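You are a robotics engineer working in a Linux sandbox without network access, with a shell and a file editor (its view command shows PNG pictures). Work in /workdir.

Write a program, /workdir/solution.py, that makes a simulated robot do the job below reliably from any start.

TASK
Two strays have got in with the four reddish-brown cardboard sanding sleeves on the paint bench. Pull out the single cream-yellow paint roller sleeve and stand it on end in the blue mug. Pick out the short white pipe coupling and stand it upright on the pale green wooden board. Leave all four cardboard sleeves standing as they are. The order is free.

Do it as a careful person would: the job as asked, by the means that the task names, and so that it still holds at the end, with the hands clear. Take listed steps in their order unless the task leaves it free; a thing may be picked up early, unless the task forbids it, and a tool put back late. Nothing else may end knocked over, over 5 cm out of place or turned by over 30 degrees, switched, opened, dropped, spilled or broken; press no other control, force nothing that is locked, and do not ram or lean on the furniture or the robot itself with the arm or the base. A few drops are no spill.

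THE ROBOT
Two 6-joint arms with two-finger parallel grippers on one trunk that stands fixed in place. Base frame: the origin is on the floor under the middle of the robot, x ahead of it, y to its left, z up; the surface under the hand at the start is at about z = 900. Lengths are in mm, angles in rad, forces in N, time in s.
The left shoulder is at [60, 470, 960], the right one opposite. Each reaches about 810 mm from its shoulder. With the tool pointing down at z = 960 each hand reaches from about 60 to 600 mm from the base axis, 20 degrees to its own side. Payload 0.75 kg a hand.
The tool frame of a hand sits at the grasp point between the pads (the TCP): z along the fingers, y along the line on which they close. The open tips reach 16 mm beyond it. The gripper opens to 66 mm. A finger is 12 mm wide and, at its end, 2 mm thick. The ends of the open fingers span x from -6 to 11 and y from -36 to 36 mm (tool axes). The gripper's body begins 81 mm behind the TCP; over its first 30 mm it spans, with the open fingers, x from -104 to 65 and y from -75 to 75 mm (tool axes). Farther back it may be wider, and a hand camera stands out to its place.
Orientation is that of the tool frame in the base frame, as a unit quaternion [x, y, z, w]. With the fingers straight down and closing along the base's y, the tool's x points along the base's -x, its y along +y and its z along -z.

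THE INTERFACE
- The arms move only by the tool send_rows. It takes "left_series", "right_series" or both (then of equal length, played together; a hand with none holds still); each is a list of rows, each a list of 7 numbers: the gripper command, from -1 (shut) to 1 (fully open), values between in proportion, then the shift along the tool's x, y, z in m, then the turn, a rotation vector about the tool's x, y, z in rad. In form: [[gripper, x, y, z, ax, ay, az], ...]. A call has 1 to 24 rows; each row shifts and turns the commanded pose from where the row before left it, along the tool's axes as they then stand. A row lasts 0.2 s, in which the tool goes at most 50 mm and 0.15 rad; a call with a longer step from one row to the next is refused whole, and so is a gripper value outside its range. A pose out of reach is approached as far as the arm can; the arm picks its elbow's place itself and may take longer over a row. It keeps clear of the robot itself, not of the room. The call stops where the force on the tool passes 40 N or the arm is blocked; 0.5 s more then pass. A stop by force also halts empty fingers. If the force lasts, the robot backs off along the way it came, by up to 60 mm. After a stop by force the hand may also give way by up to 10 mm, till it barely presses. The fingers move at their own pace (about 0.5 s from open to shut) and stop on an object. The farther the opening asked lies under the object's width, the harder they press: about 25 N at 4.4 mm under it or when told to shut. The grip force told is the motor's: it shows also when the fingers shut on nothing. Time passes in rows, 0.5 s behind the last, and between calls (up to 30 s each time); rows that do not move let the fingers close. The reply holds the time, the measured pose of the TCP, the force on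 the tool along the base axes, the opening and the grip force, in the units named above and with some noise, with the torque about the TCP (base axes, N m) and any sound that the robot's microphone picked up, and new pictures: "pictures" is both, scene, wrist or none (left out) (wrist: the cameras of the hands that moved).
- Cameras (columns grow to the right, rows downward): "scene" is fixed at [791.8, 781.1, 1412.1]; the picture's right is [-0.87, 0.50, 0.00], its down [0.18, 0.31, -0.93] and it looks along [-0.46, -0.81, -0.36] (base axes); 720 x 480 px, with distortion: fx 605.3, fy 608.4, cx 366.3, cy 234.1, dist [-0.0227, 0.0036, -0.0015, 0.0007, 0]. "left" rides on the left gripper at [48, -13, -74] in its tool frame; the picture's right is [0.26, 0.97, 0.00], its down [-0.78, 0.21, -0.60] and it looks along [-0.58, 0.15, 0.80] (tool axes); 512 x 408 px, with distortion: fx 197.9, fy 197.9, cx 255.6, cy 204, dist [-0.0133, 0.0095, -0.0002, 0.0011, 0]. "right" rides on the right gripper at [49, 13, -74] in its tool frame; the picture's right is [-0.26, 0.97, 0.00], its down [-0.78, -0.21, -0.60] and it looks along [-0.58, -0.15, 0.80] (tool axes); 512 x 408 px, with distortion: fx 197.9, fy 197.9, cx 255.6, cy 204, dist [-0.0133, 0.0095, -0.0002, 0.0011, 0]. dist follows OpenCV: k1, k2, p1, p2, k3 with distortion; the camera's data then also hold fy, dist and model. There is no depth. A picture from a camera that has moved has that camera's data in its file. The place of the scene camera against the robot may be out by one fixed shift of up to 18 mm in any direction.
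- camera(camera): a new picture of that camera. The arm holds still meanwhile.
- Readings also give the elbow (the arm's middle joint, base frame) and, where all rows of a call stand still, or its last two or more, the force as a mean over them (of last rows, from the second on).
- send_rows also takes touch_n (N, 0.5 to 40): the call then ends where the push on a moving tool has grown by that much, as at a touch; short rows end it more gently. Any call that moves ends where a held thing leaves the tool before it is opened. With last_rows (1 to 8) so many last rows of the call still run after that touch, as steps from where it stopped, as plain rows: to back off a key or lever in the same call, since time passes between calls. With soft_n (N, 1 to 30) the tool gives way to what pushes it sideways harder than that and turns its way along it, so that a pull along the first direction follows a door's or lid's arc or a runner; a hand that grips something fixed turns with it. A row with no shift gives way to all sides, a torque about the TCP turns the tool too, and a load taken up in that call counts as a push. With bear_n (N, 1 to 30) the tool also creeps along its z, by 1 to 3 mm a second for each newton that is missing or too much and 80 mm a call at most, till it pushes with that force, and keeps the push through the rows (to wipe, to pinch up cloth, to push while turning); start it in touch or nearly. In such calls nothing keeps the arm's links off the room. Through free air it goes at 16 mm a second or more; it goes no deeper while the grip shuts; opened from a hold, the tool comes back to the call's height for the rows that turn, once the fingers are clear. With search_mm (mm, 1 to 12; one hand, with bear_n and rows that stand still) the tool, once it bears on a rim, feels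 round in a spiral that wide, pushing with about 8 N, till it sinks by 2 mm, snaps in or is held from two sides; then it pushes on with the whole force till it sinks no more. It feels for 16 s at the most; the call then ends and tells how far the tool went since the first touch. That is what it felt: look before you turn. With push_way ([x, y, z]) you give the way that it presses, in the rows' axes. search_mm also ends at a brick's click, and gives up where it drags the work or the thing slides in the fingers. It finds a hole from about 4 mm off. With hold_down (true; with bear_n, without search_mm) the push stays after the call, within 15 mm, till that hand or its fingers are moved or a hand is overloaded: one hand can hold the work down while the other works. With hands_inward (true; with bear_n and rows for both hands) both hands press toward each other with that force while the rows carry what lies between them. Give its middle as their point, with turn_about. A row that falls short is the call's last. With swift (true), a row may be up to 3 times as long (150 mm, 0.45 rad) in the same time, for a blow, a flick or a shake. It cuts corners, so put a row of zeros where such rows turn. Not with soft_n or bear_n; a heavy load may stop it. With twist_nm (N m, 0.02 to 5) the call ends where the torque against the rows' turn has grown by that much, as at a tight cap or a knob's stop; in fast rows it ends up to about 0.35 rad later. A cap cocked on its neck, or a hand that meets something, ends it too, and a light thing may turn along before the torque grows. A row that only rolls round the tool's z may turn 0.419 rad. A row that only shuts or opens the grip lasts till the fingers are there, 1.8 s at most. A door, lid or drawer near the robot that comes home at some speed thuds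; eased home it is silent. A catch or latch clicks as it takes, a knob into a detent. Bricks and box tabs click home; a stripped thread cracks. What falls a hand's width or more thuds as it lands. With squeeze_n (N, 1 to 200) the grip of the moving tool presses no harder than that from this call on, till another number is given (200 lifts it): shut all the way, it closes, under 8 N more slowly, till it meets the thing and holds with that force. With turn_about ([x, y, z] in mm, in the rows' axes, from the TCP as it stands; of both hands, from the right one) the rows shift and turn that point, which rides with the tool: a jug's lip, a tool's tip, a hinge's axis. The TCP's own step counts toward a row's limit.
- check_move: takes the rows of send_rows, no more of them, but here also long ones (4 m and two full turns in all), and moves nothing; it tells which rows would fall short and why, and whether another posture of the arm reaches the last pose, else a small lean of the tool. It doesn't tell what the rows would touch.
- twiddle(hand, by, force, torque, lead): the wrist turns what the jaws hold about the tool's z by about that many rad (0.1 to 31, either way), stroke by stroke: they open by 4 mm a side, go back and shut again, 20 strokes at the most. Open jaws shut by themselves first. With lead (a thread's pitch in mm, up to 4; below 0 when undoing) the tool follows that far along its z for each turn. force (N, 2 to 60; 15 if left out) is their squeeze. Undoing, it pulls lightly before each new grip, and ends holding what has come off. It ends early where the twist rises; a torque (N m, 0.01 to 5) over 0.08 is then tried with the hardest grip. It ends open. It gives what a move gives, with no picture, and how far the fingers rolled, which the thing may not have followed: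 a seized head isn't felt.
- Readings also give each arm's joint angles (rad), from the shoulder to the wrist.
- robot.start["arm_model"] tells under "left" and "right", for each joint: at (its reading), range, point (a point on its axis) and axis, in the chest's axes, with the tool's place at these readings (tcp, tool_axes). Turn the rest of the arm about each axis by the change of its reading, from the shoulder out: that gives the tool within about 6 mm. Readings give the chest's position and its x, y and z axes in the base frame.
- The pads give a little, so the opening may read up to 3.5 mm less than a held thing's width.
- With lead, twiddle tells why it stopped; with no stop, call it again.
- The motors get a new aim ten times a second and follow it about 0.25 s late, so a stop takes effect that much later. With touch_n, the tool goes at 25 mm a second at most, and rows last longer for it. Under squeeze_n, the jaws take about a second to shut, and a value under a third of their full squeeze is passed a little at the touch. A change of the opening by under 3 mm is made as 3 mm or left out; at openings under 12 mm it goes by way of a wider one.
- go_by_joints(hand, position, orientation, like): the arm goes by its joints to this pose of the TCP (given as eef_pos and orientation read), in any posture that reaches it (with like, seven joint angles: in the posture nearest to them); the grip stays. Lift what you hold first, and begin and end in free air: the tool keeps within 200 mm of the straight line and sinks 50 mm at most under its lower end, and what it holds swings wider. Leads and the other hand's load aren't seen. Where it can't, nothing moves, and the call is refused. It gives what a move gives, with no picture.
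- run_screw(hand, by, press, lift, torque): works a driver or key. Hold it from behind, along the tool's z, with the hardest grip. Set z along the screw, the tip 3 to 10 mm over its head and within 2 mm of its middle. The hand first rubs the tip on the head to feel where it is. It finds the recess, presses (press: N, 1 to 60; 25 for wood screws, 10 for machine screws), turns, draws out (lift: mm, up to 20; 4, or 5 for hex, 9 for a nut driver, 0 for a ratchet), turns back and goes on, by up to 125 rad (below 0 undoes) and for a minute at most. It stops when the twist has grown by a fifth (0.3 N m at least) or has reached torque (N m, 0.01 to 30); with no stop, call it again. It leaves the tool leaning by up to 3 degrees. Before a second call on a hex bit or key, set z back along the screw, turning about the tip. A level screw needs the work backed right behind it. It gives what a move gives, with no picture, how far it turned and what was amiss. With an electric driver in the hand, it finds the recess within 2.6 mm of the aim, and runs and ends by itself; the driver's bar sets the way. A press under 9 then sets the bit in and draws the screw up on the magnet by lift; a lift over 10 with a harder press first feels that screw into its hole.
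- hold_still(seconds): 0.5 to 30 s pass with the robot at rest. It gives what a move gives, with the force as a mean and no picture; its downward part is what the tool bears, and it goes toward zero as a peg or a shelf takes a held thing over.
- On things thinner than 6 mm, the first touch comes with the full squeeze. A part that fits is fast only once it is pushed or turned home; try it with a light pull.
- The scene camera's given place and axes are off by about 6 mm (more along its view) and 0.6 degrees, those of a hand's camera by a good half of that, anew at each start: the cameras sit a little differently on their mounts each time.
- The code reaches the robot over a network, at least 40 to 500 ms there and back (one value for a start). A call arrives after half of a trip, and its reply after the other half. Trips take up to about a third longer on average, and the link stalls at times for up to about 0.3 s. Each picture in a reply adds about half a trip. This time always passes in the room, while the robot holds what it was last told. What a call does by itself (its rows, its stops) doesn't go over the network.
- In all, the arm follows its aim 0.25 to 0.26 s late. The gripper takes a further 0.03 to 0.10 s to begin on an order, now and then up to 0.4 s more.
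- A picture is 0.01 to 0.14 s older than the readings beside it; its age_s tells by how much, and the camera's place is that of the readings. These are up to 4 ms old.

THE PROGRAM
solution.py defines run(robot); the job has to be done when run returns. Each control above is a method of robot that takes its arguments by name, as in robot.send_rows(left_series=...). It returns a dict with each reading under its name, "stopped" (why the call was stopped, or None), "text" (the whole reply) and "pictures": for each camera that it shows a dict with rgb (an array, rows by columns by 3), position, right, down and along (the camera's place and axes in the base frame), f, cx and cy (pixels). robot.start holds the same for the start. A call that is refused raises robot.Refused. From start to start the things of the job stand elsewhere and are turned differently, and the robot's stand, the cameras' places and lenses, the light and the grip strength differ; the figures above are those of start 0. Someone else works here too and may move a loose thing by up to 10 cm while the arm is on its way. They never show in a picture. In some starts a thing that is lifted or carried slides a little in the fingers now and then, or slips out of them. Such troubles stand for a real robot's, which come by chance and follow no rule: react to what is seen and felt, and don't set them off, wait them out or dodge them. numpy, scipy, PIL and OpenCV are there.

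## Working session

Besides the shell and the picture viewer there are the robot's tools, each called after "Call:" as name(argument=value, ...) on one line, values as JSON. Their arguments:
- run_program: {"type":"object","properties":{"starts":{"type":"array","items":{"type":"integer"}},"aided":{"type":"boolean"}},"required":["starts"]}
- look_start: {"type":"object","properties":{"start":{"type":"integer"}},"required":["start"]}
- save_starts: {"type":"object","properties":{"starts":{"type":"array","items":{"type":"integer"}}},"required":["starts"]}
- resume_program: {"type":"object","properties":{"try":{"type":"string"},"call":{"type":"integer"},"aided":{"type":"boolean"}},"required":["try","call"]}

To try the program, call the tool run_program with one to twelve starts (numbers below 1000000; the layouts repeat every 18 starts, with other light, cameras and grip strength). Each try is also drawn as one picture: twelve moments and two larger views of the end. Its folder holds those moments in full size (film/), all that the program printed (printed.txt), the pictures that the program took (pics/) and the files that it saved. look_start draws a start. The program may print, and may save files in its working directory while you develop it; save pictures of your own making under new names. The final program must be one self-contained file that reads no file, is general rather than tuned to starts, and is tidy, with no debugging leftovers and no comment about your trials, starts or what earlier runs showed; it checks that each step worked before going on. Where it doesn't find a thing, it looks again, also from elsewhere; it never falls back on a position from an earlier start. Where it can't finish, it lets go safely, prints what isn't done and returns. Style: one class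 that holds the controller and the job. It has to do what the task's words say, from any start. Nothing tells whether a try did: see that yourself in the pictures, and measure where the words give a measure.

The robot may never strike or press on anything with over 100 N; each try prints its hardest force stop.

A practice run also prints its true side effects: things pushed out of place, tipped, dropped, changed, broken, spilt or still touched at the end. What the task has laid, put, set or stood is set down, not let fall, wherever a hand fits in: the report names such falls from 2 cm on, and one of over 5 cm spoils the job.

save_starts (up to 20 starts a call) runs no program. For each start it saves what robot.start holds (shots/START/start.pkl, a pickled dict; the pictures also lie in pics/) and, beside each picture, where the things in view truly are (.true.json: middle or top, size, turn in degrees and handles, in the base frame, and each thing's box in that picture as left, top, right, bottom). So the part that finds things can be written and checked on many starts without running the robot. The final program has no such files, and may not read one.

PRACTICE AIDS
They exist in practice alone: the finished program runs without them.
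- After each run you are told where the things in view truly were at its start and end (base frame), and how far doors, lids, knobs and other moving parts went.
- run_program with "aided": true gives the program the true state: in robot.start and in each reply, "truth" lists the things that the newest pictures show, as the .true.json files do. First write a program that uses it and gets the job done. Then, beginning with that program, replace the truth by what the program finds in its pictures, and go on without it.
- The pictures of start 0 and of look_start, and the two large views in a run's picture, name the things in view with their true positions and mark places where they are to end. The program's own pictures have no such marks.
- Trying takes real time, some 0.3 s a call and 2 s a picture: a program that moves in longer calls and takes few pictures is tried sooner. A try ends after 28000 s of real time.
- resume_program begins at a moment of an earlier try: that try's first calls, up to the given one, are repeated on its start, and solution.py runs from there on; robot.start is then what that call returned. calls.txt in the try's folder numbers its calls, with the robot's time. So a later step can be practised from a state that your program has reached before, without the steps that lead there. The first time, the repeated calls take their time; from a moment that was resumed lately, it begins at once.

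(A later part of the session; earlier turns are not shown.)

Call:
run_program(starts=[1000,1001,1002,1003,1004,1005,1006,1007,1008,1009,1010,1011], aided=false)

```text
start 1000: the program ran to its end; ended at 141 s after 75 calls; force stops 0; side effects: none; picture: runs/020_start1000/film.png
truly, at the start (base frame, mm): small roller sleeve middle [455.0, 22.0, 950.0], turned 10.0 degrees; mug middle [448.0, -110.0, 947.0], turned -149.0 degrees; drain coupling middle [474.0, 115.0, 922.0], turned 12.0 degrees; old painted drawer front middle [434.0, 354.0, 909.0], turned 178.0 degrees; sanding sleeve middle [625.0, -11.0, 950.0], turned -130.0 degrees; sanding sleeve middle [640.0, 81.0, 950.0], turned 180.0 degrees; sanding sleeve middle [720.0, 21.0, 950.0], turned 180.0 degrees; sanding sleeve middle [811.0, 136.0, 950.0], turned -57.0 degrees; sanding pad middle [448.0, -420.0, 914.0], turned -80.0 degrees
truly, at the end (base frame, mm): small roller sleeve middle [462.0, -99.0, 957.0], turned -28.0 degrees; mug middle [448.0, -110.0, 947.0], turned -149.0 degrees; drain coupling middle [436.0, 356.0, 940.0], turned 34.0 degrees; old painted drawer front middle [434.0, 354.0, 909.0], turned 178.0 degrees; sanding sleeve middle [625.0, -11.0, 950.0], turned -130.0 degrees; sanding sleeve middle [640.0, 81.0, 950.0], turned 180.0 degrees; sanding sleeve middle [720.0, 21.0, 950.0], turned 180.0 degrees; sanding sleeve middle [811.0, 136.0, 950.0], turned -57.0 degrees; sanding pad middle [448.0, -420.0, 914.0], turned -80.0 degrees; primed drawer front middle [448.0, 631.0, 909.0], turned -88.0 degrees; paint brush middle [609.0, 426.0, 908.0], turned 88.0 degrees
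truly, parts that move: finishing drawer slides from 0 (shut) to 340 (open) mm: 0 at the start, 0 to 0 on the way, 0 at the end; masking drawer slides from 0 (shut) to 340 (open) mm: 0 at the start, 0 to 0 on the way, 0 at the end

start 1001: the program ran to its end; ended at 116 s after 72 calls; force stops 0; side effects: none; picture: runs/020_start1001/film.png
truly, at the start (base frame, mm): small roller sleeve middle [452.0, -85.0, 950.0], turned 42.0 degrees; mug middle [476.0, -291.0, 947.0], turned -61.0 degrees; drain coupling middle [453.0, 67.0, 922.0], turned -106.0 degrees; old painted drawer front middle [474.0, 260.0, 909.0], turned 180.0 degrees; sanding sleeve middle [608.0, -141.0, 950.0], turned -139.0 degrees; sanding sleeve middle [616.0, -4.0, 950.0], turned 34.0 degrees; sanding sleeve middle [737.0, -45.0, 950.0], turned 136.0 degrees; sanding sleeve middle [702.0, 177.0, 950.0], turned -179.0 degrees; primed drawer front middle [462.0, 550.0, 909.0], turned -88.0 degrees; paint brush middle [623.0, 345.0, 908.0], turned 88.0 degrees
truly, at the end (base frame, mm): small roller sleeve middle [468.0, -276.0, 957.0], turned 31.0 degrees; mug middle [476.0, -291.0, 947.0], turned -61.0 degrees; drain coupling middle [476.0, 261.0, 940.0], turned -84.0 degrees; old painted drawer front middle [474.0, 260.0, 909.0], turned 180.0 degrees; sanding sleeve middle [608.0, -141.0, 950.0], turned -139.0 degrees; sanding sleeve middle [616.0, -4.0, 950.0], turned 34.0 degrees; sanding sleeve middle [737.0, -45.0, 950.0], turned 136.0 degrees; sanding sleeve middle [702.0, 177.0, 950.0], turned -179.0 degrees; sanding pad middle [498.0, -470.0, 914.0], turned -80.0 degrees; primed drawer front middle [462.0, 550.0, 909.0], turned -88.0 degrees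; paint brush middle [623.0, 345.0, 908.0], turned 88.0 degrees
truly, parts that move: finishing drawer slides from 0 (shut) to 340 (open) mm: 0 at the start, 0 to 0 on the way, 0 at the end; masking drawer slides from 0 (shut) to 340 (open) mm: 0 at the start, 0 to 0 on the way, 0 at the end

start 1002: the program ran to its end; ended at 109 s after 63 calls; force stops 0; side effects: none; picture: runs/020_start1002/film.png
truly, at the start (base frame, mm): small roller sleeve middle [371.0, -12.0, 950.0], turned 170.0 degrees; mug middle [464.0, -107.0, 947.0], turned -7.0 degrees; drain coupling middle [338.0, 174.0, 922.0], turned 128.0 degrees; old painted drawer front middle [410.0, 350.0, 909.0], turned -180.0 degrees; sanding sleeve middle [571.0, -20.0, 950.0], turned 3.0 degrees; sanding sleeve middle [590.0, 90.0, 950.0], turned 180.0 degrees; sanding sleeve middle [685.0, 41.0, 950.0], turned 100.0 degrees; sanding sleeve middle [689.0, 179.0, 950.0], turned -32.0 degrees; subway tile middle [505.0, -653.0, 939.0], turned -92.0 degrees; subway tile middle [507.0, -654.0, 931.0], turned -88.0 degrees; sanding pad middle [398.0, -220.0, 914.0], turned -80.0 degrees; subway tile middle [504.0, -655.0, 923.0], turned -88.0 degrees; subway tile middle [508.0, -654.0, 915.0], turned -90.0 degrees; subway tile middle [602.0, -656.0, 939.0], turned -91.0 degrees; subway tile middle [604.0, -654.0, 931.0], turned -91.0 degrees; subway tile middle [603.0, -655.0, 923.0], turned -89.0 degrees
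truly, at the end (base frame, mm): small roller sleeve middle [446.0, -106.0, 957.0], turned 110.0 degrees; mug middle [464.0, -107.0, 947.0], turned -7.0 degrees; drain coupling middle [411.0, 352.0, 940.0], turned 153.0 degrees; old painted drawer front middle [410.0, 350.0, 909.0], turned -180.0 degrees; sanding sleeve middle [571.0, -20.0, 950.0], turned 3.0 degrees; sanding sleeve middle [590.0, 90.0, 950.0], turned 180.0 degrees; sanding sleeve middle [685.0, 41.0, 950.0], turned 100.0 degrees; sanding sleeve middle [689.0, 179.0, 950.0], turned -32.0 degrees; sanding pad middle [398.0, -220.0, 914.0], turned -80.0 degrees; primed drawer front middle [398.0, 640.0, 909.0], turned -88.0 degrees; paint brush middle [559.0, 435.0, 908.0], turned 88.0 degrees; subway tile middle [505.0, -653.0, 939.0], turned -92.0 degrees; subway tile middle [507.0, -654.0, 931.0], turned -88.0 degrees; subway tile middle [504.0, -655.0, 923.0], turned -88.0 degrees; subway tile middle [508.0, -654.0, 915.0], turned -90.0 degrees
truly, parts that move: finishing drawer slides from 0 (shut) to 340 (open) mm: 0 at the start, 0 to 0 on the way, 0 at the end

start 1003: the program ran to its end; ended at 106 s after 68 calls; force stops 0; side effects: none; picture: runs/020_start1003/film.png
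truly, at the start (base frame, mm): small roller sleeve middle [550.0, -159.0, 950.0], turned -180.0 degrees; mug middle [531.0, -309.0, 947.0], turned 47.0 degrees; drain coupling middle [627.0, -21.0, 922.0], turned -33.0 degrees; old painted drawer front middle [476.0, 144.0, 909.0], turned -164.0 degrees; sanding sleeve middle [681.0, -188.0, 950.0], turned 159.0 degrees; sanding sleeve middle [720.0, -22.0, 950.0], turned -133.0 degrees; sanding sleeve middle [849.0, -85.0, 950.0], turned 28.0 degrees; sanding sleeve middle [777.0, 91.0, 950.0], turned -131.0 degrees; primed drawer front middle [528.0, 500.0, 909.0], turned -88.0 degrees; grout sponge middle [428.0, 780.0, 916.0]; sanding pad middle [448.0, -520.0, 914.0], turned -80.0 degrees
truly, at the end (base frame, mm): small roller sleeve middle [518.0, -324.0, 957.0], turned 166.0 degrees; mug middle [531.0, -309.0, 947.0], turned 47.0 degrees; drain coupling middle [476.0, 146.0, 940.0], turned -35.0 degrees; old painted drawer front middle [476.0, 144.0, 909.0], turned -164.0 degrees; sanding sleeve middle [681.0, -188.0, 950.0], turned 159.0 degrees; sanding sleeve middle [720.0, -22.0, 950.0], turned -133.0 degrees; sanding sleeve middle [849.0, -85.0, 950.0], turned 28.0 degrees; sanding sleeve middle [777.0, 91.0, 950.0], turned -131.0 degrees; sanding pad middle [448.0, -520.0, 914.0], turned -80.0 degrees; primed drawer front middle [528.0, 500.0, 909.0], turned -88.0 degrees
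truly, parts that move: finishing drawer slides from 0 (shut) to 340 (open) mm: 0 at the start, 0 to 0 on the way, 0 at the end; water spray bottle trigger turns from 0 (shut) to 20 (open) degrees: -0 at the start, -0 to -0 on the way, -0 at the end; masking drawer slides from 0 (shut) to 340 (open) mm: 0 at the start, 0 to 0 on the way, 0 at the end

start 1004: the program ran to its end; ended at 168 s after 112 calls; force stops 0; side effects: none; picture: runs/020_start1004/film.png
truly, at the start (base frame, mm): small roller sleeve middle [516.0, -122.0, 950.0], turned -129.0 degrees; mug middle [382.0, -151.0, 947.0], turned 128.0 degrees; drain coupling middle [529.0, 22.0, 922.0], turned -11.0 degrees; old painted drawer front middle [431.0, 194.0, 909.0], turned 93.0 degrees; sanding sleeve middle [637.0, -186.0, 950.0], turned 134.0 degrees; sanding sleeve middle [604.0, 26.0, 950.0], turned -82.0 degrees; sanding sleeve middle [704.0, -46.0, 950.0], turned -113.0 degrees; sanding sleeve middle [669.0, 113.0, 950.0], turned -66.0 degrees; primed drawer front middle [448.0, 516.0, 909.0], turned -88.0 degrees; sanding pad middle [448.0, -470.0, 914.0], turned -80.0 degrees; paint brush middle [609.0, 311.0, 908.0], turned 88.0 degrees
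truly, at the end (base frame, mm): small roller sleeve middle [391.0, -167.0, 957.0], turned -120.0 degrees; mug middle [382.0, -151.0, 947.0], turned 128.0 degrees; drain coupling middle [431.0, 194.0, 940.0], turned 23.0 degrees; old painted drawer front middle [431.0, 194.0, 909.0], turned 93.0 degrees; sanding sleeve middle [637.0, -186.0, 950.0], turned 134.0 degrees; sanding sleeve middle [604.0, 26.0, 950.0], turned -82.0 degrees; sanding sleeve middle [704.0, -46.0, 950.0], turned -113.0 degrees; sanding sleeve middle [669.0, 113.0, 950.0], turned -66.0 degrees; sanding pad middle [448.0, -470.0, 914.0], turned -80.0 degrees; primed drawer front middle [448.0, 516.0, 909.0], turned -88.0 degrees; paint brush middle [609.0, 311.0, 908.0], turned 88.0 degrees
truly, parts that move: finishing drawer slides from 0 (shut) to 340 (open) mm: 0 at the start, 0 to 0 on the way, 0 at the end; masking drawer slides from 0 (shut) to 340 (open) mm: 0 at the start, 0 to 0 on the way, 0 at the end
Trouble: the coupling is not in the fingers.

start 1005: the program ran to its end; ended at 120 s after 77 calls; force stops 0; side effects: none; picture: runs/020_start1005/film.png
truly, at the start (base frame, mm): small roller sleeve middle [474.0, -142.0, 950.0], turned -168.0 degrees; mug middle [413.0, -262.0, 947.0], turned 126.0 degrees; drain coupling middle [502.0, -49.0, 922.0], turned 58.0 degrees; old painted drawer front middle [427.0, 111.0, 909.0], turned -167.0 degrees; sanding sleeve middle [621.0, -173.0, 950.0], turned -167.0 degrees; sanding sleeve middle [629.0, -26.0, 950.0], turned -62.0 degrees; sanding sleeve middle [746.0, -123.0, 950.0], turned -119.0 degrees; sanding sleeve middle [707.0, 69.0, 950.0], turned 27.0 degrees; primed drawer front middle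 [448.0, 468.0, 909.0], turned -88.0 degrees; sanding pad middle [448.0, -420.0, 914.0], turned -80.0 degrees
truly, at the end (base frame, mm): small roller sleeve middle [424.0, -275.0, 957.0], turned -167.0 degrees; mug middle [413.0, -262.0, 947.0], turned 126.0 degrees; drain coupling middle [428.0, 111.0, 940.0], turned 66.0 degrees; old painted drawer front middle [427.0, 111.0, 909.0], turned -167.0 degrees; sanding sleeve middle [621.0, -173.0, 950.0], turned -167.0 degrees; sanding sleeve middle [629.0, -26.0, 950.0], turned -62.0 degrees; sanding sleeve middle [746.0, -123.0, 950.0], turned -119.0 degrees; sanding sleeve middle [707.0, 69.0, 950.0], turned 27.0 degrees; sanding pad middle [448.0, -420.0, 914.0], turned -80.0 degrees; primed drawer front middle [448.0, 468.0, 909.0], turned -88.0 degrees
truly, parts that move: finishing drawer slides from 0 (shut) to 340 (open) mm: 0 at the start, 0 to 0 on the way, 0 at the end

start 1006: the program ran to its end; ended at 139 s after 82 calls; force stops 0; side effects: none; picture: runs/020_start1006/film.png
truly, at the start (base frame, mm): small roller sleeve middle [417.0, -15.0, 950.0], turned -120.0 degrees; mug middle [366.0, -166.0, 947.0], turned -123.0 degrees; drain coupling middle [524.0, 121.0, 922.0], turned 10.0 degrees; old painted drawer front middle [397.0, 260.0, 909.0], turned 0.0 degrees; sanding sleeve middle [559.0, -154.0, 950.0], turned -58.0 degrees; sanding sleeve middle [625.0, 50.0, 950.0], turned 180.0 degrees; sanding sleeve middle [700.0, 17.0, 950.0], turned -92.0 degrees; sanding sleeve middle [652.0, 195.0, 950.0], turned 145.0 degrees; sanding pad middle [398.0, -420.0, 914.0], turned -80.0 degrees; paint brush middle [594.0, 395.0, 908.0], turned 88.0 degrees
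truly, at the end (base frame, mm): small roller sleeve middle [375.0, -151.0, 957.0], turned -134.0 degrees; mug middle [366.0, -166.0, 947.0], turned -123.0 degrees; drain coupling middle [398.0, 259.0, 940.0], turned 17.0 degrees; old painted drawer front middle [397.0, 260.0, 909.0], turned 0.0 degrees; sanding sleeve middle [559.0, -154.0, 950.0], turned -58.0 degrees; sanding sleeve middle [625.0, 50.0, 950.0], turned 180.0 degrees; sanding sleeve middle [700.0, 17.0, 950.0], turned -92.0 degrees; sanding sleeve middle [652.0, 195.0, 950.0], turned 145.0 degrees; sanding pad middle [398.0, -420.0, 914.0], turned -80.0 degrees; primed drawer front middle [433.0, 600.0, 909.0], turned -88.0 degrees; paint brush middle [594.0, 395.0, 908.0], turned 88.0 degrees
truly, parts that move: finishing drawer slides from 0 (shut) to 340 (open) mm: 0 at the start, 0 to 0 on the way, 0 at the end; water spray bottle trigger turns from 0 (shut) to 20 (open) degrees: -0 at the start, -0 to -0 on the way, -0 at the end; masking drawer slides from 0 (shut) to 340 (open) mm: 0 at the start, 0 to 0 on the way, 0 at the end

start 1007: the program ran to its end; ended at 152 s after 83 calls; force stops 0; side effects: none; picture: runs/020_start1007/film.png
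truly, at the start (base frame, mm): small roller sleeve middle [552.0, -271.0, 950.0], turned -106.0 degrees; mug middle [442.0, -317.0, 947.0], turned -84.0 degrees; drain coupling middle [530.0, -107.0, 922.0], turned 6.0 degrees; old painted drawer front middle [442.0, 48.0, 909.0], turned -178.0 degrees; sanding sleeve middle [594.0, -354.0, 950.0], turned -107.0 degrees; sanding sleeve middle [639.0, -186.0, 950.0], turned -93.0 degrees; sanding sleeve middle [734.0, -269.0, 950.0], turned -88.0 degrees; sanding sleeve middle [781.0, -63.0, 950.0], turned -66.0 degrees; primed drawer front middle [448.0, 343.0, 909.0], turned -88.0 degrees; sanding pad middle [448.0, -520.0, 914.0], turned -80.0 degrees; grout sponge middle [428.0, 780.0, 916.0]
truly, at the end (base frame, mm): small roller sleeve middle [438.0, -301.0, 957.0], turned -125.0 degrees; mug middle [442.0, -317.0, 947.0], turned -84.0 degrees; drain coupling middle [443.0, 49.0, 940.0], turned 29.0 degrees; old painted drawer front middle [442.0, 48.0, 909.0], turned -178.0 degrees; sanding sleeve middle [594.0, -354.0, 950.0], turned -107.0 degrees; sanding sleeve middle [639.0, -186.0, 950.0], turned -93.0 degrees; sanding sleeve middle [734.0, -269.0, 950.0], turned -88.0 degrees; sanding sleeve middle [781.0, -63.0, 950.0], turned -66.0 degrees; primed drawer front middle [448.0, 343.0, 909.0], turned -88.0 degrees; sanding pad middle [448.0, -520.0, 914.0], turned -80.0 degrees
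truly, parts that move: finishing drawer slides from 0 (shut) to 340 (open) mm: 0 at the start, 0 to 0 on the way, 0 at the end; masking drawer slides from 0 (shut) to 340 (open) mm: 0 at the start, 0 to 0 on the way, 0 at the end

start 1008: the program ran to its end; ended at 118 s after 77 calls; force stops 0; side effects: none; picture: runs/020_start1008/film.png
truly, at the start (base frame, mm): small roller sleeve middle [451.0, -154.0, 950.0], turned 0.0 degrees; mug middle [430.0, -276.0, 947.0], turned 56.0 degrees; drain coupling middle [429.0, -76.0, 922.0], turned 144.0 degrees; old painted drawer front middle [342.0, 140.0, 909.0], turned 89.0 degrees; sanding sleeve middle [576.0, -175.0, 950.0], turned -124.0 degrees; sanding sleeve middle [590.0, -96.0, 950.0], turned 180.0 degrees; sanding sleeve middle [727.0, -140.0, 950.0], turned 26.0 degrees; sanding sleeve middle [730.0, -50.0, 950.0], turned -59.0 degrees; primed drawer front middle [398.0, 454.0, 909.0], turned -88.0 degrees; sanding pad middle [398.0, -420.0, 914.0], turned -80.0 degrees; open paint can middle [638.0, 434.0, 937.0], turned -90.0 degrees; paint brush middle [559.0, 249.0, 908.0], turned 88.0 degrees
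truly, at the end (base frame, mm): small roller sleeve middle [418.0, -292.0, 957.0], turned -13.0 degrees; mug middle [430.0, -276.0, 947.0], turned 56.0 degrees; drain coupling middle [344.0, 142.0, 940.0], turned 151.0 degrees; old painted drawer front middle [342.0, 140.0, 909.0], turned 89.0 degrees; sanding sleeve middle [576.0, -175.0, 950.0], turned -124.0 degrees; sanding sleeve middle [590.0, -96.0, 950.0], turned 180.0 degrees; sanding sleeve middle [727.0, -140.0, 950.0], turned 26.0 degrees; sanding sleeve middle [730.0, -50.0, 950.0], turned -59.0 degrees; sanding pad middle [398.0, -420.0, 914.0], turned -80.0 degrees; primed drawer front middle [398.0, 454.0, 909.0], turned -88.0 degrees; paint brush middle [559.0, 249.0, 908.0], turned 88.0 degrees; open paint can middle [638.0, 434.0, 937.0], turned -90.0 degrees
truly, parts that move: finishing drawer slides from 0 (shut) to 340 (open) mm: 0 at the start, 0 to 0 on the way, 0 at the end

start 1009: the program ran to its end; ended at 139 s after 91 calls; force stops 0; side effects: none; picture: runs/020_start1009/film.png
truly, at the start (base frame, mm): small roller sleeve middle [584.0, -164.0, 950.0], turned -110.0 degrees; mug middle [532.0, -287.0, 947.0], turned 31.0 degrees; drain coupling middle [562.0, -40.0, 922.0], turned 78.0 degrees; old painted drawer front middle [476.0, 204.0, 909.0], turned -97.0 degrees; sanding sleeve middle [797.0, -210.0, 950.0], turned 20.0 degrees; sanding sleeve middle [735.0, 19.0, 950.0], turned -165.0 degrees; sanding sleeve middle [846.0, -44.0, 950.0], turned -168.0 degrees; sanding sleeve middle [849.0, 144.0, 950.0], turned 31.0 degrees; primed drawer front middle [575.0, 550.0, 909.0], turned -88.0 degrees; sanding pad middle [498.0, -470.0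, 914.0], turned -80.0 degrees
truly, at the end (base frame, mm): small roller sleeve middle [520.0, -296.0, 957.0], turned -116.0 degrees; mug middle [532.0, -287.0, 947.0], turned 31.0 degrees; drain coupling middle [476.0, 204.0, 940.0], turned -79.0 degrees; old painted drawer front middle [476.0, 204.0, 909.0], turned -97.0 degrees; sanding sleeve middle [797.0, -210.0, 950.0], turned 20.0 degrees; sanding sleeve middle [735.0, 19.0, 950.0], turned -165.0 degrees; sanding sleeve middle [846.0, -44.0, 950.0], turned -168.0 degrees; sanding sleeve middle [849.0, 144.0, 950.0], turned 31.0 degrees; sanding pad middle [498.0, -470.0, 914.0], turned -80.0 degrees; primed drawer front middle [575.0, 550.0, 909.0], turned -88.0 degrees
truly, parts that move: finishing drawer slides from 0 (shut) to 340 (open) mm: 0 at the start, 0 to 0 on the way, 0 at the end
Trouble: the coupling is not in the fingers.

start 1010: the program ran to its end; ended at 141 s after 70 calls; force stops 0; side effects: none; picture: runs/020_start1010/film.png
truly, at the start (base frame, mm): small roller sleeve middle [417.0, -17.0, 950.0], turned -76.0 degrees; mug middle [424.0, -143.0, 947.0], turned 152.0 degrees; drain coupling middle [571.0, 70.0, 922.0], turned 167.0 degrees; old painted drawer front middle [401.0, 288.0, 909.0], turned 100.0 degrees; sanding sleeve middle [583.0, -64.0, 950.0], turned -97.0 degrees; sanding sleeve middle [652.0, 50.0, 950.0], turned 180.0 degrees; sanding sleeve middle [741.0, 10.0, 950.0], turned -118.0 degrees; sanding sleeve middle [691.0, 193.0, 950.0], turned -112.0 degrees; sanding pad middle [398.0, -420.0, 914.0], turned -80.0 degrees
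truly, at the end (base frame, mm): small roller sleeve middle [441.0, -153.0, 957.0], turned -95.0 degrees; mug middle [424.0, -143.0, 947.0], turned 152.0 degrees; drain coupling middle [403.0, 288.0, 940.0], turned 180.0 degrees; old painted drawer front middle [401.0, 288.0, 909.0], turned 100.0 degrees; sanding sleeve middle [583.0, -64.0, 950.0], turned -97.0 degrees; sanding sleeve middle [652.0, 50.0, 950.0], turned 180.0 degrees; sanding sleeve middle [741.0, 10.0, 950.0], turned -118.0 degrees; sanding sleeve middle [691.0, 193.0, 950.0], turned -112.0 degrees; sanding pad middle [398.0, -420.0, 914.0], turned -80.0 degrees; primed drawer front middle [460.0, 600.0, 909.0], turned -88.0 degrees; paint brush middle [621.0, 395.0, 908.0], turned 88.0 degrees
truly, parts that move: finishing drawer slides from 0 (shut) to 340 (open) mm: 0 at the start, 0 to 0 on the way, 0 at the end; water spray bottle trigger turns from 0 (shut) to 20 (open) degrees: -0 at the start, -0 to -0 on the way, -0 at the end; masking drawer slides from 0 (shut) to 340 (open) mm: 0 at the start, 0 to 0 on the way, 0 at the end

start 1011: the program ran to its end; ended at 124 s after 72 calls; force stops 0; side effects: none; picture: runs/020_start1011/film.png
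truly, at the start (base frame, mm): small roller sleeve middle [551.0, -110.0, 950.0], turned -32.0 degrees; mug middle [633.0, -266.0, 947.0], turned -120.0 degrees; drain coupling middle [640.0, 22.0, 922.0], turned 58.0 degrees; old painted drawer front middle [493.0, 237.0, 909.0], turned 34.0 degrees; sanding sleeve middle [706.0, -107.0, 950.0], turned 12.0 degrees; sanding sleeve middle [731.0, -23.0, 950.0], turned 91.0 degrees; sanding sleeve middle [816.0, -60.0, 950.0], turned 180.0 degrees; sanding sleeve middle [780.0, 169.0, 950.0], turned -19.0 degrees; sanding pad middle [448.0, -470.0, 914.0], turned -80.0 degrees
truly, at the end (base frame, mm): small roller sleeve middle [643.0, -248.0, 957.0], turned -48.0 degrees; mug middle [633.0, -266.0, 947.0], turned -119.0 degrees; drain coupling middle [493.0, 235.0, 940.0], turned 143.0 degrees; old painted drawer front middle [493.0, 237.0, 909.0], turned 34.0 degrees; sanding sleeve middle [706.0, -107.0, 950.0], turned 12.0 degrees; sanding sleeve middle [731.0, -23.0, 950.0], turned 91.0 degrees; sanding sleeve middle [816.0, -60.0, 950.0], turned 180.0 degrees; sanding sleeve middle [780.0, 169.0, 950.0], turned -19.0 degrees; sanding pad middle [448.0, -470.0, 914.0], turned -80.0 degrees; primed drawer front middle [544.0, 550.0, 909.0], turned -88.0 degrees
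truly, parts that move: finishing drawer slides from 0 (shut) to 340 (open) mm: 0 at the start, 0 to 0 on the way, 0 at the end; heat gun trigger slides from 0 (shut) to 8 (open) mm: -0 at the start, -0 to -0 on the way, -0 at the end; water spray bottle trigger turns from 0 (shut) to 20 (open) degrees: -0 at the start, -0 to -0 on the way, -0 at the end; masking drawer slides from 0 (shut) to 340 (open) mm: 0 at the start, 0 to 0 on the way, 0 at the end
```

```bash
cd /workdir; ls runs/020_start1000/film; python3 - <<'E'
import cv2,glob,numpy as np
o=[]
for s in range(1000,1012):
    f=sorted(glob.glob(f'runs/020_start{s}/film/*'))
    im=cv2.imread(f'runs/020_start{s}/film.png')[600:1000,20:620]
    last=cv2.imread([x for x in f if x.endswith('.png') or x.endswith('.jpg')][-1])
    last=cv2.resize(last,(480,320));cv2.putText(last,str(s),(5,20),0,.7,(0,255,255),2);o.append(last)
cv2.imwrite('pics/ends020.png',np.vstack([np.hstack(o[i:i+4]) for i in (0,4,8)]))
E
```

```text
00_0s.png
01_13s.png
02_27s.png
03_38s.png
04_53s.png
05_64s.png
06_80s.png
07_89s.png
08_109s.png
09_120s.png
10_139s.png
11_141s.png
```

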